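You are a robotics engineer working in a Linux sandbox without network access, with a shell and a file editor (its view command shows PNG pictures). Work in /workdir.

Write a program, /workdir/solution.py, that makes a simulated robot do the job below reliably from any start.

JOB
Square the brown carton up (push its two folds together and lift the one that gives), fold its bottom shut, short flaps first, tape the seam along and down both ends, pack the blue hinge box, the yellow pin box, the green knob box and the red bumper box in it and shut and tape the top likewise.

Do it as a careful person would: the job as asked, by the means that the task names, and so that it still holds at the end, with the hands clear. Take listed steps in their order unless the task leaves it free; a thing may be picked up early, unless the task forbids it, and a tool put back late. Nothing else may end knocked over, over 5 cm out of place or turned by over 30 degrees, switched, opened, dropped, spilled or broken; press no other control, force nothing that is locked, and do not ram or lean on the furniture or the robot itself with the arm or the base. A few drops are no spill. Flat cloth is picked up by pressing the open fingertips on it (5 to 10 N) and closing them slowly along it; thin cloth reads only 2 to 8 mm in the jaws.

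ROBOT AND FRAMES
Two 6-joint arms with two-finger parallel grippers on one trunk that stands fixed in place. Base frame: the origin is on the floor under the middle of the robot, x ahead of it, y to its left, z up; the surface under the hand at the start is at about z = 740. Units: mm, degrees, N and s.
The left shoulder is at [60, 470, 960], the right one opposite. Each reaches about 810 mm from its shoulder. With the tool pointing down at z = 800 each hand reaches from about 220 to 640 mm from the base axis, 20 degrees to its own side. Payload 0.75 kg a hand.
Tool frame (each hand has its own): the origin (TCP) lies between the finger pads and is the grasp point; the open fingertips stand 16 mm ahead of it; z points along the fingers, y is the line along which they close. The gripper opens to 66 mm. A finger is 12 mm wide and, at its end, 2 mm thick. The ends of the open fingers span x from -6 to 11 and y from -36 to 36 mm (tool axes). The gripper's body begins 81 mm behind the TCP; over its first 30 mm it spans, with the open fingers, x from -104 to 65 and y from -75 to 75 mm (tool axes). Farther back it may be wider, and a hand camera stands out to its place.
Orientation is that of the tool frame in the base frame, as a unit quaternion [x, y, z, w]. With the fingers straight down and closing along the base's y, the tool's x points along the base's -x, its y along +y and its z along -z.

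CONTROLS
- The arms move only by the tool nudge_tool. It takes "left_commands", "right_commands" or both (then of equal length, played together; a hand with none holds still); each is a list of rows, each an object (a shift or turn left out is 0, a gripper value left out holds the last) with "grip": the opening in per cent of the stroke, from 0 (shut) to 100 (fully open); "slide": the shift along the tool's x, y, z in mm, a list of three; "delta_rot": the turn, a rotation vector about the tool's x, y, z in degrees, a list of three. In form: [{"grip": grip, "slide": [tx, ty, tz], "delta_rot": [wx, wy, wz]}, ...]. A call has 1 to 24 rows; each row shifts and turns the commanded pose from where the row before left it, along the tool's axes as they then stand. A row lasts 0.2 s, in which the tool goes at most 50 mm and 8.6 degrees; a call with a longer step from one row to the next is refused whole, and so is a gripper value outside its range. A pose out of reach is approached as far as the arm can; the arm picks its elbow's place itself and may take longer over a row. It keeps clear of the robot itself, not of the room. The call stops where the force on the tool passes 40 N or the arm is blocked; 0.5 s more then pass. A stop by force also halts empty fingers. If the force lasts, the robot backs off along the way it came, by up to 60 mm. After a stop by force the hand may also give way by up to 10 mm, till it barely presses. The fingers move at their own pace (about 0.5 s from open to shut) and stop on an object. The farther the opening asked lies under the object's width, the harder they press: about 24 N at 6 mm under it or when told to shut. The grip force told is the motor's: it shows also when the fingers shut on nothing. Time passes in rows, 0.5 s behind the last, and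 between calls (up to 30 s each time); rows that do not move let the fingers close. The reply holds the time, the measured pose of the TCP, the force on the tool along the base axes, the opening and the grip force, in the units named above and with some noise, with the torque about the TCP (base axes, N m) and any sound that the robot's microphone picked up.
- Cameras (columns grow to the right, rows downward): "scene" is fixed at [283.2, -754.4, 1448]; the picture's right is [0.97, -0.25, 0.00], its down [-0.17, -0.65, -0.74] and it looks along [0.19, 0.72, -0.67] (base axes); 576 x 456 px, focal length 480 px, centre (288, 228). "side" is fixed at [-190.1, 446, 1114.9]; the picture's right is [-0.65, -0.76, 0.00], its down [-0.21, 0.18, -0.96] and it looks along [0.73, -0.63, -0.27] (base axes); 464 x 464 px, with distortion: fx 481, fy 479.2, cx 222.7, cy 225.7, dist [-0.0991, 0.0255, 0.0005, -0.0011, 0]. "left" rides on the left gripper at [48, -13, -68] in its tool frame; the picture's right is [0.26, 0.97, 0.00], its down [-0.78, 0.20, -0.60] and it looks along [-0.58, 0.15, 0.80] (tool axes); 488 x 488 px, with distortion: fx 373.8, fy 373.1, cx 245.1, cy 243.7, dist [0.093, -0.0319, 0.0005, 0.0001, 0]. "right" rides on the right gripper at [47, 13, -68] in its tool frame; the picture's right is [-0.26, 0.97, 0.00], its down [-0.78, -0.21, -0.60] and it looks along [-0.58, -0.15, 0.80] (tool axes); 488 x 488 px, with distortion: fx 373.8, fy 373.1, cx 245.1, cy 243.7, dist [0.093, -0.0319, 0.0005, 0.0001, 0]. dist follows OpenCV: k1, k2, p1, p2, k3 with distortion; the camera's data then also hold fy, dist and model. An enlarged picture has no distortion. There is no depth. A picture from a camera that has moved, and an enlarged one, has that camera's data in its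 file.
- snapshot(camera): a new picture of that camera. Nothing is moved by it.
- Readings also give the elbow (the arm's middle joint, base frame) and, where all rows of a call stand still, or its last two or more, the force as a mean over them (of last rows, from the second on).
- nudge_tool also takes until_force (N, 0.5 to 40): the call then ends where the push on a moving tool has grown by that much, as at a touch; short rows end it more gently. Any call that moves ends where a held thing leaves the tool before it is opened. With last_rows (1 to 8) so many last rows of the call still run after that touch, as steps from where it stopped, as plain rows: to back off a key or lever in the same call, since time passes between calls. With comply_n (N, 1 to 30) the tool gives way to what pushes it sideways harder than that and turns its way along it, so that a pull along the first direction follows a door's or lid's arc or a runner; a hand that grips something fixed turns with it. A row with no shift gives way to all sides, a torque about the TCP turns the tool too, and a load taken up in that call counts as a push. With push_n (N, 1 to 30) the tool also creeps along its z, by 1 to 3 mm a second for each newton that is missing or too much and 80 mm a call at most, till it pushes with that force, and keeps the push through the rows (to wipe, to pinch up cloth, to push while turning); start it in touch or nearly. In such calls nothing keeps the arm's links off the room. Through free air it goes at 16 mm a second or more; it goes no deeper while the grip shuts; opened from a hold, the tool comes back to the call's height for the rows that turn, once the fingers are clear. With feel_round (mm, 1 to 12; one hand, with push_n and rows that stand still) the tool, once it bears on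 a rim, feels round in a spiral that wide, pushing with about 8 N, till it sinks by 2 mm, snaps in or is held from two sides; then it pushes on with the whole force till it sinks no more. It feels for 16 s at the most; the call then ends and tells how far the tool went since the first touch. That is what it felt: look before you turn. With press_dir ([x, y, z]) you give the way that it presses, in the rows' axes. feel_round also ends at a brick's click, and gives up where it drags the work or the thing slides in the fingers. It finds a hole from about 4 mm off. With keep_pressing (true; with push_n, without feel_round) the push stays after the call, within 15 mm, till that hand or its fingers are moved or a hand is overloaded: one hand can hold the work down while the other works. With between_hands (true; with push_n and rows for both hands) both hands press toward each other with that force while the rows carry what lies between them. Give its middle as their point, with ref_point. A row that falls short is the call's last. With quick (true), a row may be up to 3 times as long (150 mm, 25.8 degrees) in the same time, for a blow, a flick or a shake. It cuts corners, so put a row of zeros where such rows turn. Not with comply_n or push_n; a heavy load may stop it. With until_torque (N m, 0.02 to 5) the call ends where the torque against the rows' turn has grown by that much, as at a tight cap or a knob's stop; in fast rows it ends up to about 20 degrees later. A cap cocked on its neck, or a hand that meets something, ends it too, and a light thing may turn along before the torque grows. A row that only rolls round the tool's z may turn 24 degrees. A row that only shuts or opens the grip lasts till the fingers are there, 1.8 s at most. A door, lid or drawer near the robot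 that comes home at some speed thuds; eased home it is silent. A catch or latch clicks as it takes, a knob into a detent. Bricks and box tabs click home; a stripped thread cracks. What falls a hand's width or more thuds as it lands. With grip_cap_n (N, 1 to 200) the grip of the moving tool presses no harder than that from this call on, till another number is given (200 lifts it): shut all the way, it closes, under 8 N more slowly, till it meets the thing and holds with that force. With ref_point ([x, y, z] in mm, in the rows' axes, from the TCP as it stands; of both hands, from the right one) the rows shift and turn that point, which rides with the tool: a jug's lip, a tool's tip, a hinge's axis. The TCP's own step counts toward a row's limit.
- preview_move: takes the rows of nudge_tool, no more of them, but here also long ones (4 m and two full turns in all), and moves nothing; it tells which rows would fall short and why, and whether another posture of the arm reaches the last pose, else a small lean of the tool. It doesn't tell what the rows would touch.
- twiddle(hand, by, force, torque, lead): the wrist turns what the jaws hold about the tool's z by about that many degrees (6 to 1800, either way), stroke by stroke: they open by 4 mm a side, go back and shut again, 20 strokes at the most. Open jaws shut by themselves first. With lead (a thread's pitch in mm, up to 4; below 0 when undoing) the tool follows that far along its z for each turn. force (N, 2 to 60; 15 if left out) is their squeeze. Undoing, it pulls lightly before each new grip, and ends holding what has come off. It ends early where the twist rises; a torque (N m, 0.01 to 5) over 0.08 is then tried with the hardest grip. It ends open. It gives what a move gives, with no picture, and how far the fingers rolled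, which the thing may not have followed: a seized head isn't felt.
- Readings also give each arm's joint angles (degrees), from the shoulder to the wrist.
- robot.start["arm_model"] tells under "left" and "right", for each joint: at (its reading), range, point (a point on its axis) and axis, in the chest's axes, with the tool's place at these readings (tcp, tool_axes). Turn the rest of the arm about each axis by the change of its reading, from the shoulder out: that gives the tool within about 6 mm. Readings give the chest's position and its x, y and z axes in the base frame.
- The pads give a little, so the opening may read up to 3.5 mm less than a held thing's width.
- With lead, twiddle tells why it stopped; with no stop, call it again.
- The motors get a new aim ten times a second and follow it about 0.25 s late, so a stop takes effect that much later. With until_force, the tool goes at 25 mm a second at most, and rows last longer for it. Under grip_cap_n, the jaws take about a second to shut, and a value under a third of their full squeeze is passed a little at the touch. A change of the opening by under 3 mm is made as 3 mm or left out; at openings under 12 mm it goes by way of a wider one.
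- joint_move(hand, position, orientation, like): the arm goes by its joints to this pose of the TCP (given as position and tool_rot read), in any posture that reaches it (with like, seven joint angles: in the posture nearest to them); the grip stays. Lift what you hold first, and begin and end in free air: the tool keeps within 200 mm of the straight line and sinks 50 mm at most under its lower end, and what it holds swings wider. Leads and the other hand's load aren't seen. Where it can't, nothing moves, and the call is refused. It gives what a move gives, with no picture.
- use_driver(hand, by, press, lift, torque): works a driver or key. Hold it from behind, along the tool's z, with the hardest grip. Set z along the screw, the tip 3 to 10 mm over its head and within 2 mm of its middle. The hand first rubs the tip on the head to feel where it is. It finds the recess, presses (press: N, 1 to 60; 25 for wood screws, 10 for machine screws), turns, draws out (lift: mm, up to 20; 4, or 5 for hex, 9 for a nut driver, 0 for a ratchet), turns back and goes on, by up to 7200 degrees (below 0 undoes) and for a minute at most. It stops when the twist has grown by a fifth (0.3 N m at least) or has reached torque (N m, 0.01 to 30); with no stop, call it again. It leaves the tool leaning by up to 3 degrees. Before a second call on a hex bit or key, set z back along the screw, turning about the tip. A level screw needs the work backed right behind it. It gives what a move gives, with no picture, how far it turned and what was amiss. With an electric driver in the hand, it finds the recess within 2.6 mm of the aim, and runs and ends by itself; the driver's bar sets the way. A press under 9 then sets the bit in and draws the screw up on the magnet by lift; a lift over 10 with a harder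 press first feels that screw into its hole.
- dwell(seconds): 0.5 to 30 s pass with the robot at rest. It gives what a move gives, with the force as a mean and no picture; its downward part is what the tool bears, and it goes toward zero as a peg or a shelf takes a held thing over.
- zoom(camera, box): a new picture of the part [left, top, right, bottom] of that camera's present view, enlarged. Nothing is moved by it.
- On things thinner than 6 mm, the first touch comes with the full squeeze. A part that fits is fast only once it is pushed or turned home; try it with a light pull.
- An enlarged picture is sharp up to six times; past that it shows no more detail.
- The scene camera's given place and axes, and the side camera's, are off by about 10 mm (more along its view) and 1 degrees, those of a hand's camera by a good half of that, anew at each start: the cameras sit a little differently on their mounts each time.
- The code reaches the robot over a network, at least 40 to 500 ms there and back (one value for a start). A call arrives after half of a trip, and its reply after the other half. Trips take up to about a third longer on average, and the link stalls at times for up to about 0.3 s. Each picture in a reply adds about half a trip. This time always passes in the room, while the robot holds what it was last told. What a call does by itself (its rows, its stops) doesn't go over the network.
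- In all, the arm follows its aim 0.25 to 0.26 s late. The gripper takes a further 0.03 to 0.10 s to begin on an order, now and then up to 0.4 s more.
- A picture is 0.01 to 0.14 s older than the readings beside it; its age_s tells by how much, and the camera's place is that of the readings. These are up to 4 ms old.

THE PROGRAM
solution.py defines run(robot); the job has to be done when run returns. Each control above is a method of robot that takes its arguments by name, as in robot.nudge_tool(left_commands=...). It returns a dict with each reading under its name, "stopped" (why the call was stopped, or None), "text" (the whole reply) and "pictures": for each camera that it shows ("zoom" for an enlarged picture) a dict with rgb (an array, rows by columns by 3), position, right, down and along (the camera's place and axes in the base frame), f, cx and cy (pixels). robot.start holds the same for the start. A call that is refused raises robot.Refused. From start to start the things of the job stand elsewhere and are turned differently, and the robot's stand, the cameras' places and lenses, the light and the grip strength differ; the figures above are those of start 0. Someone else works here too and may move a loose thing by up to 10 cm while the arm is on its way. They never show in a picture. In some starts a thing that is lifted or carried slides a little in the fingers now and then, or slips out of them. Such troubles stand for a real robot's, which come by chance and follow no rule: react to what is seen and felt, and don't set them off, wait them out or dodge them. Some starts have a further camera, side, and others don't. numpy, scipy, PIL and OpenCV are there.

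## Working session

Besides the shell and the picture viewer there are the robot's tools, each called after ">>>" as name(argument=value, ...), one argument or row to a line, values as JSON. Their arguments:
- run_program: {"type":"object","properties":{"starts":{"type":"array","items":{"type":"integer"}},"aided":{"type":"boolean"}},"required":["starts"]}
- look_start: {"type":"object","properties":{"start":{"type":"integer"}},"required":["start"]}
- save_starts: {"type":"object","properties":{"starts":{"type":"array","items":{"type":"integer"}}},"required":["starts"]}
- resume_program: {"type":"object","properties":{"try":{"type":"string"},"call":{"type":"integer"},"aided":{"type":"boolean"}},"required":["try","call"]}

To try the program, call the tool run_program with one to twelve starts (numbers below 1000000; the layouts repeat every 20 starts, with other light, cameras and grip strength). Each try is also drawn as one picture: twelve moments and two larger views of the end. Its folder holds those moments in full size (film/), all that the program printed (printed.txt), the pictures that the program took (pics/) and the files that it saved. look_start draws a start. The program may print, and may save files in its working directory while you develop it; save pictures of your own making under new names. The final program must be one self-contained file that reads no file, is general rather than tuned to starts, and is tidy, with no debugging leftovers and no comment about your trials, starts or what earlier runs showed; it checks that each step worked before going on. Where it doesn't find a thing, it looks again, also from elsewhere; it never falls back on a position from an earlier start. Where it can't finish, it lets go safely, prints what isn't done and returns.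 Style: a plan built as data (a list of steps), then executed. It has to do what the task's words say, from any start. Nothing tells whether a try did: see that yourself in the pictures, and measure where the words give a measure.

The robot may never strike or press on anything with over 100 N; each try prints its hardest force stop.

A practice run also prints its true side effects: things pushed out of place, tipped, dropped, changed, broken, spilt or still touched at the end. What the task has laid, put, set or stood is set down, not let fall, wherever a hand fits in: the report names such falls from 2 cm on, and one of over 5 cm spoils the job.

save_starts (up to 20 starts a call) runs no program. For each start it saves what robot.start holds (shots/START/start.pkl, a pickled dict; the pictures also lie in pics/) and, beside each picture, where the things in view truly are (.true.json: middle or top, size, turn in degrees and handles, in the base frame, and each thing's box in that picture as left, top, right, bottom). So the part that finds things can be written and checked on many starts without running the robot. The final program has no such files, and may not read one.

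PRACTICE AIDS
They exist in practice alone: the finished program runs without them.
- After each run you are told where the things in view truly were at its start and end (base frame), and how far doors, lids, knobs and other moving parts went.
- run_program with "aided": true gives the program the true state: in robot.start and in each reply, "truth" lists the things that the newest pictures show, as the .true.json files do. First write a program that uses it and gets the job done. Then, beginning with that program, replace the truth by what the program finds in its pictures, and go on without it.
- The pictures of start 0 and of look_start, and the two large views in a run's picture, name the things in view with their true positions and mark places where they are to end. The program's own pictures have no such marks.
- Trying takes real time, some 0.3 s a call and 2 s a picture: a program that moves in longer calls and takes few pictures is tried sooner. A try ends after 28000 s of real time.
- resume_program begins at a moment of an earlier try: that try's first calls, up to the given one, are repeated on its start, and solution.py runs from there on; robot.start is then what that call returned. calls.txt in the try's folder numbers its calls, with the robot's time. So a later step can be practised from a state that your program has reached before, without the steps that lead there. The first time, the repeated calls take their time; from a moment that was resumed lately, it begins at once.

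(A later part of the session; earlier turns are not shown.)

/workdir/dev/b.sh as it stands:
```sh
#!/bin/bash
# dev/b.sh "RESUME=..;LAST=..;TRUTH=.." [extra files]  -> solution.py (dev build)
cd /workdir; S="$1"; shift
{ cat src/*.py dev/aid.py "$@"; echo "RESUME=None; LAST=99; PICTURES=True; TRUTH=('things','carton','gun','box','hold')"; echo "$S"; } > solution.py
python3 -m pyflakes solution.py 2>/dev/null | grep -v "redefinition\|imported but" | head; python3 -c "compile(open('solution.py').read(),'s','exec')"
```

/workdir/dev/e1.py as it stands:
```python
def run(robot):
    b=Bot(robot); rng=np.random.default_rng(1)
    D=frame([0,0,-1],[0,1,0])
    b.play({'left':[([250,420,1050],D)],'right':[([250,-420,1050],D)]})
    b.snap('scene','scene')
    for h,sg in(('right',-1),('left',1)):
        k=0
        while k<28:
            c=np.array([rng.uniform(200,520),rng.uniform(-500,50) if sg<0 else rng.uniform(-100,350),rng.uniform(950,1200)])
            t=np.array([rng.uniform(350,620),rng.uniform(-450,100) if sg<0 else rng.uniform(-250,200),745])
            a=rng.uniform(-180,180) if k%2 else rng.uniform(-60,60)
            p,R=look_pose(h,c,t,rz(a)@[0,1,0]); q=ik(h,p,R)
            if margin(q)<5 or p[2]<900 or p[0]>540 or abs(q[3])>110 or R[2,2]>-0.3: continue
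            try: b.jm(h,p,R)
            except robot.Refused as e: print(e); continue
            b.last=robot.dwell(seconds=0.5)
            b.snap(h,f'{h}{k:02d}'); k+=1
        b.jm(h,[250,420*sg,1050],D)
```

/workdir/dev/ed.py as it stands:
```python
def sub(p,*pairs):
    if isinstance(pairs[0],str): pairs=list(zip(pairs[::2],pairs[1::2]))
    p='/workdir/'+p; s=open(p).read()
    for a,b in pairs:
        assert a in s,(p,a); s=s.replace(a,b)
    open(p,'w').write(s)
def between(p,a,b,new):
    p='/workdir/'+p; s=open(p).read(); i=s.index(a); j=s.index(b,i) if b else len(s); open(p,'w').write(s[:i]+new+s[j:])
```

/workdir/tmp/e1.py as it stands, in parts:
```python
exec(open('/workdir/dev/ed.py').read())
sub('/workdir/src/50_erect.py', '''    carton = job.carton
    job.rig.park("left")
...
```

```bash
cd /workdir; sed -i "s#'/workdir/src/#'src/#" tmp/e1.py; python3 tmp/e1.py; sed -n 150,260p dev/aid.py; dev/b.sh "PICTURES=False;MAXFAIL=9"; python3 dev/dry.py 3 | tail -5
```

```text
    return ok
if DRY: unrolling = lambda rig: True; Picture.painted = lambda s, p, t: np.ones(len(p), bool)
_tape_shows = tape_shows
def tape_shows(picture, carton, points):
    if DRY: return True
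    ok = _tape_shows(picture, carton, points); m, *s = [picture.redness(carton.pose(points + y * Y)) for y in (0, 40, -40)]
    say(f'   tape {ok} {ints(100 * (m - np.max(s, 0)))}'); return ok
class Enough(Exception): pass
_run, _let_go, _PLAN = run, let_go, PLAN
def let_go(job):
    say(f'#{job.rig.robot.n} let go'); note(job, 'failed')
    if not DRY: dump(f'f{job.rig.robot.n}.ck', job, (job, NOW[0], 'fail'))
    if DRY or len(FAILS) > MAXFAIL: raise Enough
    _let_go(job); note(job, 'let go done')
NOW = [0]; FAILS = []; MAXFAIL = 3
def run(robot):
    global PLAN, Job
    first, failed = 0, ()
    if RESUME:
        job, first, *failed = undump(f'/workdir/runs/{RESUME}.ck', robot); job.rig.robot.truth = job.rig.reply.get('truth')
        if DRY: dry.rig = job.rig
    else: job = Job(Counting(robot))
    JOB[:] = [job]
    exec(globals().get('PATCH', ''))
    first = globals().get('FIRST', first); skip = [first]
    def wrapped(i, what, step):
        def f(job, *arguments):
            if i < skip[0]: return
            skip[0] = 0; NOW[0] = i
            if failed: failed.clear(); raise Failed('resumed')
            if i >= LAST: raise Enough
            say(f'== {i} {what}'); t = time.time(); job.rig.robot.peak = 0
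            try: step(job, *arguments)
            except (Failed, robot.Refused) as why:
                FAILS.append(i); say(f'FAILED {i} {what} at #{job.rig.robot.n}: {why}')
                if DRY: print('FAILED', i, what, why)
                raise
            if DRY: return dry_tell(job, f'{i} {what}')
            job.rig.wait(); dump(f'{i + 1:02d}.ck', job, (job, i + 1))
            say(f'-- {i + 1:02d}.ck call {job.rig.robot.n} {time.time() - t:.0f}s peak{job.rig.robot.peak:.0f} {show_state(job)}')
        return f
    count = iter(range(999)); PLAN = [[(what, wrapped(next(count), what, step), *a) for what, step, *a in stage] for stage in _PLAN]
    cls = Job
    class Job_:
        def __new__(c, robot): globals()['Job'] = cls; return job
    Job = Job_
    try: _run(robot)
    except Enough: pass
    print('end', job.rig.robot.n, show_state(job))
if DRY:
    _see_roller = see_roller
    def see_roller(job):
        r = _see_roller(job)
        return vec(135, 0, r[2] - 15) if job.rig.push['right'] @ job.carton.pose.R[:, 0] < -3 else r
34 put the tape gun back           r: n102 m27 s16 c6 tape ; 0s
35 check the top's tape            r: n16 m32 s35 c59 ; l: n20 m41 s50 c99 ; 0s
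36 see that the tape gun lies wher r: n9 m34 s89 c99 ; 0s
Done: the carton is packed and taped at both ends.
end 617 [431, -236, 747] yaw93 k-88 u[0, 0, 90, 0]
```

>>> run_program(
  starts=[11,13,14,17,18,19,0,2],
  aided=true,
)

```text
start 11: the program ran to its end; ended at 1442 s after 778 calls; force stops 0; side effects: none; picture: runs/094_start11/film.png
truly, at the start (base frame, mm): brown carton middle [444.0, -178.0, 742.0], turned -95.0 degrees; blue hinge box middle [395.0, 180.0, 769.0], turned -90.0 degrees; brown carton inside top [400.0, -174.0, 828.0], turned -95.0 degrees; yellow pin box middle [395.0, 65.0, 764.0], turned -90.0 degrees; green knob box middle [485.0, 180.0, 769.0], turned -90.0 degrees; red bumper box middle [485.0, 65.0, 761.0], turned -90.0 degrees; brown carton front bottom flap middle [351.0, -169.0, 742.0], turned to 0.0 degrees (shut 90.0, open 0.0); brown carton left bottom flap middle [358.0, -135.0, 749.0], turned to 0.0 degrees (shut 90.0, open 0.0); brown carton back bottom flap middle [335.0, -338.0, 752.0], turned to 0.0 degrees (shut 90.0, open 0.0); brown carton left wall middle [447.0, -143.0, 749.0], turned to 2.0 degrees (shut 90.0, open 0.0); brown carton back wall middle [429.0, -347.0, 752.0], turned to 178.0 degrees (shut 90.0, open 0.0); spares board middle [440.0, 125.0, 744.0], turned -90.0 degrees; brown carton left top flap middle [537.0, -151.0, 749.0], turned to 0.0 degrees (shut 90.0, open 0.0); brown carton front top flap middle [537.0, -186.0, 742.0], turned to 0.0 degrees (shut 90.0, open 0.0); brown carton back top flap middle [522.0, -355.0, 752.0], turned to 0.0 degrees (shut 90.0, open 0.0)
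truly, at the end (base frame, mm): brown carton middle [454.0, -147.0, 792.0], turned -51.0 degrees; blue hinge box middle [401.0, -160.0, 766.0], turned -50.0 degrees; brown carton inside top [387.0, -202.0, 748.0], turned -51.0 degrees; yellow pin box middle [402.0, -277.0, 762.0], turned -49.0 degrees; green knob box middle [347.0, -206.0, 766.0], turned -52.0 degrees; red bumper box middle [453.0, -231.0, 760.0], turned -51.0 degrees; red tape gun middle [474.0, -549.0, 769.0], turned 10.0 degrees; brown carton right wall middle [465.0, -298.0, 792.0], turned to 88.2 degrees (shut 90.0, open 0.0); brown carton back top flap middle [356.0, -233.0, 843.0], turned to 90.2 degrees (shut 90.0, open 0.0); brown carton front top flap middle [421.0, -174.0, 843.0], turned to 90.3 degrees (shut 90.0, open 0.0); brown carton back wall middle [323.0, -261.0, 792.0], turned to 91.8 degrees (shut 90.0, open 0.0); brown carton back bottom flap middle [356.0, -233.0, 742.0], turned to 90.0 degrees (shut 90.0, open 0.0); carton leaflet middle [756.0, -211.0, 873.0], turned -102.0 degrees; brown carton left top flap middle [340.0, -142.0, 839.0], turned to 90.0 degrees (shut 90.0, open 0.0); brown carton front bottom flap middle [421.0, -174.0, 742.0], turned to 90.0 degrees (shut 90.0, open 0.0); spares board middle [440.0, 125.0, 744.0], turned -90.0 degrees
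truly, parts that move: brown carton front bottom flap turns from 90 (shut) to 0 (open) degrees: 0 at the start, -0.6 to 90.3 on the way, 90 at the end; brown carton left bottom flap turns from 90 (shut) to 0 (open) degrees: 0 at the start, 0 to 127.6 on the way, 89.7 at the end; brown carton back bottom flap turns from 90 (shut) to 0 (open) degrees: 0 at the start, -0.9 to 90.3 on the way, 90 at the end; brown carton left wall turns from 90 (shut) to 0 (open) degrees: 2 at the start, 2 to 135 on the way, 88.2 at the end; brown carton back wall turns from 90 (shut) to 0 (open) degrees: 178 at the start, 45 to 178 on the way, 91.8 at the end; brown carton left top flap turns from 90 (shut) to 0 (open) degrees: 0 at the start, -0.7 to 125.2 on the way, 90 at the end; brown carton front top flap turns from 90 (shut) to 0 (open) degrees: 0 at the start, -3.3 to 90.4 on the way, 90.3 at the end; brown carton back top flap turns from 90 (shut) to 0 (open) degrees: 0 at the start, -7 to 90.3 on the way, 90.2 at the end
Could not see that the tape gun lies where it did: the tape gun did not lie where it was.
Done: the carton is packed and taped at both ends.
end 778 [388, -204, 792] yaw129 k-2 u[90, 90, 90, 90]

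start 13: the program ran to its end; ended at 1588 s after 751 calls; force stops 0; side effects: none; picture: runs/094_start13/film.png
truly, at the start (base frame, mm): brown carton middle [466.0, -178.0, 742.0], turned -92.0 degrees; blue hinge box middle [425.0, 196.0, 769.0], turned -104.0 degrees; brown carton inside top [421.0, -176.0, 828.0], turned -92.0 degrees; yellow pin box middle [397.0, 85.0, 764.0], turned -104.0 degrees; green knob box middle [512.0, 174.0, 769.0], turned -104.0 degrees; red bumper box middle [484.0, 62.0, 761.0], turned -104.0 degrees; brown carton left bottom flap middle [377.0, -140.0, 749.0], turned to 0.0 degrees (shut 90.0, open 0.0); spares board middle [455.0, 131.0, 744.0], turned -104.0 degrees; brown carton front bottom flap middle [372.0, -175.0, 742.0], turned to 0.0 degrees (shut 90.0, open 0.0); brown carton left wall middle [467.0, -143.0, 749.0], turned to 2.0 degrees (shut 90.0, open 0.0); brown carton back bottom flap middle [367.0, -345.0, 752.0], turned to 0.0 degrees (shut 90.0, open 0.0); brown carton left top flap middle [556.0, -145.0, 749.0], turned to 0.0 degrees (shut 90.0, open 0.0); brown carton back wall middle [461.0, -347.0, 752.0], turned to 178.0 degrees (shut 90.0, open 0.0); brown carton front top flap middle [559.0, -180.0, 742.0], turned to 0.0 degrees (shut 90.0, open 0.0); brown carton right bottom flap middle [370.0, -380.0, 745.0], turned to -0.0 degrees (shut 90.0, open 0.0); brown carton right wall middle [460.0, -383.0, 745.0], turned to 2.0 degrees (shut 90.0, open 0.0)
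truly, at the end (base frame, mm): brown carton middle [462.0, -150.0, 792.0], turned -50.0 degrees; blue hinge box middle [404.0, -167.0, 766.0], turned -47.0 degrees; brown carton inside top [396.0, -207.0, 748.0], turned -50.0 degrees; yellow pin box middle [410.0, -274.0, 762.0], turned -47.0 degrees; green knob box middle [356.0, -208.0, 766.0], turned -51.0 degrees; red bumper box middle [462.0, -232.0, 760.0], turned -49.0 degrees; red tape gun middle [475.0, -593.0, 769.0], turned 4.0 degrees; brown carton right top flap middle [447.0, -268.0, 839.0], turned to 90.0 degrees (shut 90.0, open 0.0); brown carton right wall middle [476.0, -301.0, 792.0], turned to 88.8 degrees (shut 90.0, open 0.0); brown carton back top flap middle [365.0, -238.0, 843.0], turned to 90.2 degrees (shut 90.0, open 0.0); brown carton front top flap middle [429.0, -178.0, 843.0], turned to 90.3 degrees (shut 90.0, open 0.0); brown carton back wall middle [332.0, -266.0, 792.0], turned to 91.2 degrees (shut 90.0, open 0.0); carton leaflet middle [713.0, -207.0, 873.0], turned -86.0 degrees; brown carton back bottom flap middle [365.0, -238.0, 742.0], turned to 90.0 degrees (shut 90.0, open 0.0); brown carton left top flap middle [346.0, -148.0, 839.0], turned to 90.0 degrees (shut 90.0, open 0.0); brown carton front bottom flap middle [429.0, -178.0, 742.0], turned to 90.0 degrees (shut 90.0, open 0.0)
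truly, parts that move: brown carton left bottom flap turns from 90 (shut) to 0 (open) degrees: 0 at the start, 0 to 126.6 on the way, 89.7 at the end; brown carton front bottom flap turns from 90 (shut) to 0 (open) degrees: 0 at the start, -0.2 to 90.3 on the way, 90 at the end; brown carton left wall turns from 90 (shut) to 0 (open) degrees: 2 at the start, 2 to 135 on the way, 88.8 at the end; brown carton back bottom flap turns from 90 (shut) to 0 (open) degrees: 0 at the start, -0.5 to 90.3 on the way, 90 at the end; brown carton left top flap turns from 90 (shut) to 0 (open) degrees: 0 at the start, -0.8 to 125.2 on the way, 90 at the end; brown carton back wall turns from 90 (shut) to 0 (open) degrees: 178 at the start, 45 to 178 on the way, 91.2 at the end; brown carton front top flap turns from 90 (shut) to 0 (open) degrees: 0 at the start, -2 to 90.4 on the way, 90.3 at the end; brown carton right bottom flap turns from 90 (shut) to 0 (open) degrees: -0 at the start, -0 to 132.5 on the way, 89.7 at the end
Done: the carton is packed and taped at both ends.
end 751 [397, -208, 792] yaw130 k-1 u[90, 90, 90, 90]

start 14: the program ran to its end; ended at 1359 s after 743 calls; force stops 0; side effects: none; picture: runs/094_start14/film.png
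truly, at the start (base frame, mm): brown carton middle [449.0, -124.0, 742.0], turned -100.0 degrees; blue hinge box middle [388.0, 191.0, 769.0], turned -88.0 degrees; brown carton inside top [405.0, -116.0, 828.0], turned -100.0 degrees; yellow pin box middle [392.0, 77.0, 764.0], turned -88.0 degrees; green knob box middle [478.0, 194.0, 769.0], turned -88.0 degrees; red bumper box middle [482.0, 79.0, 761.0], turned -88.0 degrees; spares board middle [435.0, 138.0, 744.0], turned -88.0 degrees; brown carton left bottom flap middle [367.0, -74.0, 749.0], turned to 0.0 degrees (shut 90.0, open 0.0); brown carton front bottom flap middle [357.0, -107.0, 742.0], turned to 0.0 degrees (shut 90.0, open 0.0); brown carton back bottom flap middle [327.0, -275.0, 752.0], turned to 0.0 degrees (shut 90.0, open 0.0); brown carton left wall middle [456.0, -90.0, 749.0], turned to 2.0 degrees (shut 90.0, open 0.0); brown carton back wall middle [419.0, -291.0, 752.0], turned to 178.0 degrees (shut 90.0, open 0.0); brown carton right bottom flap middle [324.0, -310.0, 745.0], turned to -0.0 degrees (shut 90.0, open 0.0); brown carton right wall middle [413.0, -326.0, 745.0], turned to 2.0 degrees (shut 90.0, open 0.0); brown carton left top flap middle [544.0, -106.0, 749.0], turned to 0.0 degrees (shut 90.0, open 0.0); brown carton front top flap middle [542.0, -141.0, 742.0], turned to 0.0 degrees (shut 90.0, open 0.0)
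truly, at the end (base frame, mm): brown carton middle [460.0, -148.0, 792.0], turned -50.0 degrees; blue hinge box middle [404.0, -166.0, 766.0], turned -48.0 degrees; brown carton inside top [394.0, -204.0, 748.0], turned -50.0 degrees; yellow pin box middle [407.0, -280.0, 762.0], turned -45.0 degrees; green knob box middle [357.0, -210.0, 766.0], turned -50.0 degrees; red bumper box middle [462.0, -238.0, 760.0], turned -49.0 degrees; red tape gun middle [479.0, -552.0, 769.0], turned 13.0 degrees; brown carton right wall middle [474.0, -298.0, 792.0], turned to 88.5 degrees (shut 90.0, open 0.0); brown carton back top flap middle [363.0, -235.0, 843.0], turned to 90.2 degrees (shut 90.0, open 0.0); brown carton right bottom flap middle [445.0, -266.0, 745.0], turned to 89.7 degrees (shut 90.0, open 0.0); brown carton front top flap middle [427.0, -176.0, 843.0], turned to 90.3 degrees (shut 90.0, open 0.0); brown carton back wall middle [330.0, -263.0, 792.0], turned to 91.5 degrees (shut 90.0, open 0.0); brown carton back bottom flap middle [363.0, -235.0, 742.0], turned to 90.0 degrees (shut 90.0, open 0.0); carton leaflet middle [757.0, -206.0, 873.0], turned -97.0 degrees; brown carton left top flap middle [345.0, -144.0, 839.0], turned to 90.0 degrees (shut 90.0, open 0.0); brown carton front bottom flap middle [427.0, -176.0, 742.0], turned to 90.0 degrees (shut 90.0, open 0.0)
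truly, parts that move: brown carton left bottom flap turns from 90 (shut) to 0 (open) degrees: 0 at the start, 0 to 127.5 on the way, 89.7 at the end; brown carton front bottom flap turns from 90 (shut) to 0 (open) degrees: 0 at the start, -0.8 to 90.3 on the way, 90 at the end; brown carton back bottom flap turns from 90 (shut) to 0 (open) degrees: 0 at the start, -1.2 to 90.3 on the way, 90 at the end; brown carton left wall turns from 90 (shut) to 0 (open) degrees: 2 at the start, 2 to 135 on the way, 88.5 at the end; brown carton back wall turns from 90 (shut) to 0 (open) degrees: 178 at the start, 45 to 178 on the way, 91.5 at the end; brown carton right bottom flap turns from 90 (shut) to 0 (open) degrees: -0 at the start, -0 to 132.2 on the way, 89.7 at the end; brown carton right wall turns from 90 (shut) to 0 (open) degrees: 2 at the start, 2 to 135 on the way, 88.5 at the end; brown carton left top flap turns from 90 (shut) to 0 (open) degrees: 0 at the start, -0.9 to 125.2 on the way, 90 at the end
Done: the carton is packed and taped at both ends.
end 743 [395, -205, 792] yaw130 k-2 u[90, 90, 90, 90]

start 17: the program ran to its end; ended at 1426 s after 759 calls; force stops 0; side effects: none; picture: runs/094_start17/film.png
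truly, at the start (base frame, mm): brown carton middle [440.0, -150.0, 742.0], turned -90.0 degrees; blue hinge box middle [395.0, 180.0, 769.0], turned -90.0 degrees; brown carton inside top [395.0, -150.0, 828.0], turned -90.0 degrees; yellow pin box middle [395.0, 65.0, 764.0], turned -90.0 degrees; green knob box middle [485.0, 180.0, 769.0], turned -90.0 degrees; red bumper box middle [485.0, 65.0, 761.0], turned -90.0 degrees; spares board middle [440.0, 125.0, 744.0], turned -90.0 degrees; brown carton left bottom flap middle [350.0, -115.0, 749.0], turned to 0.0 degrees (shut 90.0, open 0.0); brown carton front bottom flap middle [346.0, -150.0, 742.0], turned to 0.0 degrees (shut 90.0, open 0.0); brown carton left wall middle [440.0, -115.0, 749.0], turned to 2.0 degrees (shut 90.0, open 0.0); brown carton back bottom flap middle [346.0, -320.0, 752.0], turned to 0.0 degrees (shut 90.0, open 0.0); brown carton back wall middle [440.0, -320.0, 752.0], turned to 178.0 degrees (shut 90.0, open 0.0); brown carton right bottom flap middle [350.0, -355.0, 745.0], turned to -0.0 degrees (shut 90.0, open 0.0); brown carton left top flap middle [530.0, -115.0, 749.0], turned to 0.0 degrees (shut 90.0, open 0.0); brown carton front top flap middle [534.0, -150.0, 742.0], turned to 0.0 degrees (shut 90.0, open 0.0); brown carton right wall middle [440.0, -355.0, 745.0], turned to 2.0 degrees (shut 90.0, open 0.0)
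truly, at the end (base frame, mm): brown carton middle [470.0, -148.0, 792.0], turned -51.0 degrees; blue hinge box middle [415.0, -164.0, 766.0], turned -50.0 degrees; brown carton inside top [402.0, -203.0, 748.0], turned -51.0 degrees; yellow pin box middle [416.0, -276.0, 762.0], turned -49.0 degrees; green knob box middle [363.0, -209.0, 766.0], turned -51.0 degrees; red bumper box middle [466.0, -231.0, 760.0], turned -52.0 degrees; red tape gun middle [473.0, -554.0, 769.0], turned 10.0 degrees; spares board middle [440.0, 125.0, 744.0], turned -90.0 degrees
truly, parts that move: brown carton left bottom flap turns from 90 (shut) to 0 (open) degrees: 0 at the start, 0 to 127.6 on the way, 89.7 at the end; brown carton front bottom flap turns from 90 (shut) to 0 (open) degrees: 0 at the start, -0.2 to 90.3 on the way, 90 at the end; brown carton left wall turns from 90 (shut) to 0 (open) degrees: 2 at the start, 2 to 135 on the way, 88.7 at the end; brown carton back bottom flap turns from 90 (shut) to 0 (open) degrees: 0 at the start, 0 to 90.4 on the way, 90 at the end; brown carton back wall turns from 90 (shut) to 0 (open) degrees: 178 at the start, 45 to 178 on the way, 91.3 at the end; brown carton right bottom flap turns from 90 (shut) to 0 (open) degrees: -0 at the start, -0 to 132.2 on the way, 89.7 at the end; brown carton left top flap turns from 90 (shut) to 0 (open) degrees: 0 at the start, -0.4 to 125.3 on the way, 90 at the end; brown carton front top flap turns from 90 (shut) to 0 (open) degrees: 0 at the start, -2.4 to 90.3 on the way, 90.3 at the end
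Done: the carton is packed and taped at both ends.
end 759

start 18: the program ran to its end; ended at 1388 s after 811 calls; force stops 0; side effects: none; picture: runs/094_start18/film.png
truly, at the start (base frame, mm): brown carton middle [440.0, -150.0, 742.0], turned -90.0 degrees; blue hinge box middle [395.0, 180.0, 769.0], turned -90.0 degrees; brown carton inside top [395.0, -150.0, 828.0], turned -90.0 degrees; yellow pin box middle [395.0, 65.0, 764.0], turned -90.0 degrees; green knob box middle [485.0, 180.0, 769.0], turned -90.0 degrees; red bumper box middle [485.0, 65.0, 761.0], turned -90.0 degrees; spares board middle [440.0, 125.0, 744.0], turned -90.0 degrees; brown carton left bottom flap middle [350.0, -115.0, 749.0], turned to 0.0 degrees (shut 90.0, open 0.0); brown carton front bottom flap middle [346.0, -150.0, 742.0], turned to 0.0 degrees (shut 90.0, open 0.0); brown carton left wall middle [440.0, -115.0, 749.0], turned to 2.0 degrees (shut 90.0, open 0.0); brown carton back bottom flap middle [346.0, -320.0, 752.0], turned to 0.0 degrees (shut 90.0, open 0.0); brown carton back wall middle [440.0, -320.0, 752.0], turned to 178.0 degrees (shut 90.0, open 0.0); brown carton left top flap middle [530.0, -115.0, 749.0], turned to 0.0 degrees (shut 90.0, open 0.0); brown carton right bottom flap middle [350.0, -355.0, 745.0], turned to -0.0 degrees (shut 90.0, open 0.0); brown carton front top flap middle [534.0, -150.0, 742.0], turned to 0.0 degrees (shut 90.0, open 0.0); brown carton right wall middle [440.0, -355.0, 745.0], turned to 2.0 degrees (shut 90.0, open 0.0)
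truly, at the end (base frame, mm): brown carton middle [452.0, -147.0, 792.0], turned -51.0 degrees; blue hinge box middle [394.0, -155.0, 767.0], turned -51.0 degrees; brown carton inside top [384.0, -201.0, 748.0], turned -51.0 degrees; yellow pin box middle [395.0, -277.0, 762.0], turned -43.0 degrees; green knob box middle [346.0, -201.0, 766.0], turned -50.0 degrees; red bumper box middle [447.0, -230.0, 760.0], turned -51.0 degrees; red tape gun middle [475.0, -553.0, 769.0], turned 9.0 degrees; spares board middle [440.0, 125.0, 744.0], turned -90.0 degrees; brown carton right wall middle [461.0, -296.0, 792.0], turned to 89.8 degrees (shut 90.0, open 0.0)
truly, parts that move: brown carton left bottom flap turns from 90 (shut) to 0 (open) degrees: 0 at the start, 0 to 126.8 on the way, 89.7 at the end; brown carton front bottom flap turns from 90 (shut) to 0 (open) degrees: 0 at the start, -0.5 to 90.3 on the way, 90 at the end; brown carton left wall turns from 90 (shut) to 0 (open) degrees: 2 at the start, 2 to 135 on the way, 89.8 at the end; brown carton back bottom flap turns from 90 (shut) to 0 (open) degrees: 0 at the start, 0 to 90.3 on the way, 90 at the end; brown carton back wall turns from 90 (shut) to 0 (open) degrees: 178 at the start, 45 to 178 on the way, 90.2 at the end; brown carton left top flap turns from 90 (shut) to 0 (open) degrees: 0 at the start, -0.9 to 125.1 on the way, 90 at the end; brown carton right bottom flap turns from 90 (shut) to 0 (open) degrees: -0 at the start, -0 to 133 on the way, 89.7 at the end; brown carton front top flap turns from 90 (shut) to 0 (open) degrees: 0 at the start, -3.3 to 90.5 on the way, 90.3 at the end
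Could not fold the bottom's far flap: the far flap does not fold.
Done: the carton is packed and taped at both ends.
end 811

start 19: the program ran to its end; ended at 1291 s after 738 calls; force stops 0; side effects: none; picture: runs/094_start19/film.png
truly, at the start (base frame, mm): brown carton middle [440.0, -150.0, 742.0], turned -90.0 degrees; blue hinge box middle [395.0, 180.0, 769.0], turned -90.0 degrees; brown carton inside top [395.0, -150.0, 828.0], turned -90.0 degrees; yellow pin box middle [395.0, 65.0, 764.0], turned -90.0 degrees; green knob box middle [485.0, 180.0, 769.0], turned -90.0 degrees; red bumper box middle [485.0, 65.0, 761.0], turned -90.0 degrees; spares board middle [440.0, 125.0, 744.0], turned -90.0 degrees; brown carton left bottom flap middle [350.0, -115.0, 749.0], turned to 0.0 degrees (shut 90.0, open 0.0); brown carton front bottom flap middle [346.0, -150.0, 742.0], turned to 0.0 degrees (shut 90.0, open 0.0); brown carton left wall middle [440.0, -115.0, 749.0], turned to 2.0 degrees (shut 90.0, open 0.0); brown carton back bottom flap middle [346.0, -320.0, 752.0], turned to 0.0 degrees (shut 90.0, open 0.0); brown carton back wall middle [440.0, -320.0, 752.0], turned to 178.0 degrees (shut 90.0, open 0.0); brown carton right bottom flap middle [350.0, -355.0, 745.0], turned to -0.0 degrees (shut 90.0, open 0.0); brown carton left top flap middle [530.0, -115.0, 749.0], turned to 0.0 degrees (shut 90.0, open 0.0); brown carton right wall middle [440.0, -355.0, 745.0], turned to 2.0 degrees (shut 90.0, open 0.0); brown carton front top flap middle [534.0, -150.0, 742.0], turned to 0.0 degrees (shut 90.0, open 0.0)
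truly, at the end (base frame, mm): brown carton middle [455.0, -147.0, 792.0], turned -51.0 degrees; blue hinge box middle [397.0, -157.0, 767.0], turned -49.0 degrees; brown carton inside top [388.0, -202.0, 748.0], turned -51.0 degrees; yellow pin box middle [398.0, -276.0, 762.0], turned -45.0 degrees; green knob box middle [348.0, -201.0, 766.0], turned -51.0 degrees; red bumper box middle [454.0, -233.0, 760.0], turned -51.0 degrees; red tape gun middle [481.0, -547.0, 769.0], turned 11.0 degrees; spares board middle [440.0, 125.0, 744.0], turned -90.0 degrees; brown carton right wall middle [466.0, -298.0, 792.0], turned to 88.4 degrees (shut 90.0, open 0.0)
truly, parts that move: brown carton left bottom flap turns from 90 (shut) to 0 (open) degrees: 0 at the start, 0 to 123.7 on the way, 89.7 at the end; brown carton front bottom flap turns from 90 (shut) to 0 (open) degrees: 0 at the start, -0.9 to 90.3 on the way, 90 at the end; brown carton left wall turns from 90 (shut) to 0 (open) degrees: 2 at the start, 2 to 135 on the way, 88.4 at the end; brown carton back bottom flap turns from 90 (shut) to 0 (open) degrees: 0 at the start, -2.5 to 90.3 on the way, 90 at the end; brown carton back wall turns from 90 (shut) to 0 (open) degrees: 178 at the start, 45 to 178 on the way, 91.6 at the end; brown carton right bottom flap turns from 90 (shut) to 0 (open) degrees: -0 at the start, -0 to 132.5 on the way, 89.7 at the end; brown carton left top flap turns from 90 (shut) to 0 (open) degrees: 0 at the start, -0.9 to 125.1 on the way, 90 at the end; brown carton right wall turns from 90 (shut) to 0 (open) degrees: 2 at the start, 2 to 135 on the way, 88.4 at the end
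Done: the carton is packed and taped at both ends.
end 738

start 0: the program ran to its end; ended at 1301 s after 718 calls; force stops 0; side effects: none; picture: runs/094_start0/film.png
truly, at the start (base frame, mm): brown carton middle [431.0, -144.0, 742.0], turned -105.0 degrees; blue hinge box middle [395.0, 180.0, 769.0], turned -90.0 degrees; brown carton inside top [388.0, -132.0, 828.0], turned -105.0 degrees; yellow pin box middle [395.0, 65.0, 764.0], turned -90.0 degrees; green knob box middle [485.0, 180.0, 769.0], turned -90.0 degrees; red bumper box middle [485.0, 65.0, 761.0], turned -90.0 degrees; brown carton front bottom flap middle [341.0, -119.0, 742.0], turned to 0.0 degrees (shut 90.0, open 0.0); brown carton left bottom flap middle [354.0, -86.0, 749.0], turned to 0.0 degrees (shut 90.0, open 0.0); brown carton left wall middle [440.0, -110.0, 749.0], turned to 2.0 degrees (shut 90.0, open 0.0); brown carton back bottom flap middle [296.0, -283.0, 752.0], turned to 0.0 degrees (shut 90.0, open 0.0); brown carton back wall middle [386.0, -307.0, 752.0], turned to 178.0 degrees (shut 90.0, open 0.0); brown carton right bottom flap middle [290.0, -318.0, 745.0], turned to -0.0 degrees (shut 90.0, open 0.0); brown carton left top flap middle [527.0, -133.0, 749.0], turned to 0.0 degrees (shut 90.0, open 0.0); brown carton right wall middle [377.0, -342.0, 745.0], turned to 2.0 degrees (shut 90.0, open 0.0); brown carton front top flap middle [522.0, -168.0, 742.0], turned to 0.0 degrees (shut 90.0, open 0.0); brown carton back top flap middle [477.0, -332.0, 752.0], turned to 0.0 degrees (shut 90.0, open 0.0)
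truly, at the end (base frame, mm): brown carton middle [461.0, -147.0, 792.0], turned -49.0 degrees; blue hinge box middle [407.0, -163.0, 766.0], turned -48.0 degrees; brown carton inside top [395.0, -203.0, 748.0], turned -49.0 degrees; yellow pin box middle [411.0, -279.0, 762.0], turned -45.0 degrees; green knob box middle [356.0, -209.0, 766.0], turned -49.0 degrees; red bumper box middle [461.0, -227.0, 760.0], turned -49.0 degrees; red tape gun middle [473.0, -566.0, 769.0], turned 18.0 degrees; brown carton right top flap middle [447.0, -266.0, 839.0], turned to 90.0 degrees (shut 90.0, open 0.0); brown carton right wall middle [476.0, -298.0, 792.0], turned to 88.0 degrees (shut 90.0, open 0.0); brown carton back top flap middle [366.0, -236.0, 843.0], turned to 90.2 degrees (shut 90.0, open 0.0); brown carton front top flap middle [428.0, -175.0, 843.0], turned to 90.3 degrees (shut 90.0, open 0.0); brown carton back wall middle [333.0, -264.0, 792.0], turned to 92.0 degrees (shut 90.0, open 0.0); carton leaflet middle [765.0, -236.0, 873.0], turned -88.0 degrees; brown carton back bottom flap middle [366.0, -236.0, 742.0], turned to 90.0 degrees (shut 90.0, open 0.0); brown carton left top flap middle [346.0, -145.0, 839.0], turned to 90.0 degrees (shut 90.0, open 0.0); brown carton front bottom flap middle [428.0, -175.0, 742.0], turned to 90.0 degrees (shut 90.0, open 0.0)
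truly, parts that move: brown carton front bottom flap turns from 90 (shut) to 0 (open) degrees: 0 at the start, -0.9 to 90.3 on the way, 90 at the end; brown carton left bottom flap turns from 90 (shut) to 0 (open) degrees: 0 at the start, 0 to 129.3 on the way, 89.7 at the end; brown carton left wall turns from 90 (shut) to 0 (open) degrees: 2 at the start, 2 to 135 on the way, 88 at the end; brown carton back bottom flap turns from 90 (shut) to 0 (open) degrees: 0 at the start, -1.5 to 90.3 on the way, 90 at the end; brown carton back wall turns from 90 (shut) to 0 (open) degrees: 178 at the start, 45 to 178 on the way, 92 at the end; brown carton right bottom flap turns from 90 (shut) to 0 (open) degrees: -0 at the start, -0 to 131.9 on the way, 89.7 at the end; brown carton left top flap turns from 90 (shut) to 0 (open) degrees: 0 at the start, 0 to 125.1 on the way, 90 at the end; brown carton right wall turns from 90 (shut) to 0 (open) degrees: 2 at the start, 2 to 135 on the way, 88 at the end
Done: the carton is packed and taped at both ends.
end 718 [397, -206, 792] yaw131 k-2 u[90, 90, 90, 90]

start 2: the program ran to its end; ended at 1424 s after 734 calls; force stops 0; side effects: none; picture: runs/094_start2/film.png
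truly, at the start (base frame, mm): brown carton middle [435.0, -176.0, 742.0], turned -86.0 degrees; blue hinge box middle [395.0, 180.0, 769.0], turned -90.0 degrees; brown carton inside top [391.0, -180.0, 828.0], turned -86.0 degrees; yellow pin box middle [395.0, 65.0, 764.0], turned -90.0 degrees; green knob box middle [485.0, 180.0, 769.0], turned -90.0 degrees; red bumper box middle [485.0, 65.0, 761.0], turned -90.0 degrees; brown carton left wall middle [433.0, -141.0, 749.0], turned to 2.0 degrees (shut 90.0, open 0.0); brown carton front bottom flap middle [342.0, -183.0, 742.0], turned to 0.0 degrees (shut 90.0, open 0.0); brown carton left bottom flap middle [343.0, -148.0, 749.0], turned to 0.0 degrees (shut 90.0, open 0.0); brown carton back wall middle [448.0, -346.0, 752.0], turned to 178.0 degrees (shut 90.0, open 0.0); brown carton back bottom flap middle [355.0, -353.0, 752.0], turned to 0.0 degrees (shut 90.0, open 0.0); brown carton front top flap middle [529.0, -169.0, 742.0], turned to 0.0 degrees (shut 90.0, open 0.0); brown carton left top flap middle [522.0, -134.0, 749.0], turned to 0.0 degrees (shut 90.0, open 0.0); spares board middle [440.0, 125.0, 744.0], turned -90.0 degrees; brown carton back top flap middle [542.0, -338.0, 752.0], turned to 0.0 degrees (shut 90.0, open 0.0); carton leaflet middle [763.0, -198.0, 873.0], turned -99.0 degrees
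truly, at the end (base frame, mm): brown carton middle [453.0, -149.0, 792.0], turned -52.0 degrees; blue hinge box middle [393.0, -163.0, 767.0], turned -50.0 degrees; brown carton inside top [385.0, -203.0, 748.0], turned -52.0 degrees; yellow pin box middle [392.0, -280.0, 762.0], turned -46.0 degrees; green knob box middle [346.0, -207.0, 766.0], turned -50.0 degrees; red bumper box middle [451.0, -239.0, 760.0], turned -53.0 degrees; red tape gun middle [471.0, -583.0, 769.0], turned 1.0 degrees; brown carton right top flap middle [434.0, -267.0, 839.0], turned to 90.0 degrees (shut 90.0, open 0.0); brown carton back top flap middle [354.0, -234.0, 843.0], turned to 90.2 degrees (shut 90.0, open 0.0); brown carton front top flap middle [419.0, -176.0, 843.0], turned to 90.3 degrees (shut 90.0, open 0.0); brown carton back wall middle [320.0, -260.0, 792.0], turned to 91.7 degrees (shut 90.0, open 0.0); brown carton back bottom flap middle [354.0, -234.0, 742.0], turned to 90.0 degrees (shut 90.0, open 0.0); carton leaflet middle [763.0, -198.0, 873.0], turned -99.0 degrees; spares board middle [440.0, 125.0, 744.0], turned -90.0 degrees; brown carton left top flap middle [339.0, -142.0, 839.0], turned to 90.0 degrees (shut 90.0, open 0.0); brown carton front bottom flap middle [419.0, -176.0, 742.0], turned to 90.0 degrees (shut 90.0, open 0.0)
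truly, parts that move: brown carton left wall turns from 90 (shut) to 0 (open) degrees: 2 at the start, 2 to 135 on the way, 88.3 at the end; brown carton front bottom flap turns from 90 (shut) to 0 (open) degrees: 0 at the start, -0.3 to 90.3 on the way, 90 at the end; brown carton left bottom flap turns from 90 (shut) to 0 (open) degrees: 0 at the start, 0 to 126.7 on the way, 89.7 at the end; brown carton back wall turns from 90 (shut) to 0 (open) degrees: 178 at the start, 45 to 178 on the way, 91.7 at the end; brown carton back bottom flap turns from 90 (shut) to 0 (open) degrees: 0 at the start, -0.6 to 90.4 on the way, 90 at the end; brown carton front top flap turns from 90 (shut) to 0 (open) degrees: 0 at the start, -5.3 to 90.4 on the way, 90.3 at the end; brown carton left top flap turns from 90 (shut) to 0 (open) degrees: 0 at the start, 0 to 123.3 on the way, 90 at the end; brown carton back top flap turns from 90 (shut) to 0 (open) degrees: 0 at the start, -6.7 to 90.3 on the way, 90.2 at the end
Done: the carton is packed and taped at both ends.
end 734 [386, -205, 792] yaw128 k-2 u[90, 90, 90, 90]
```

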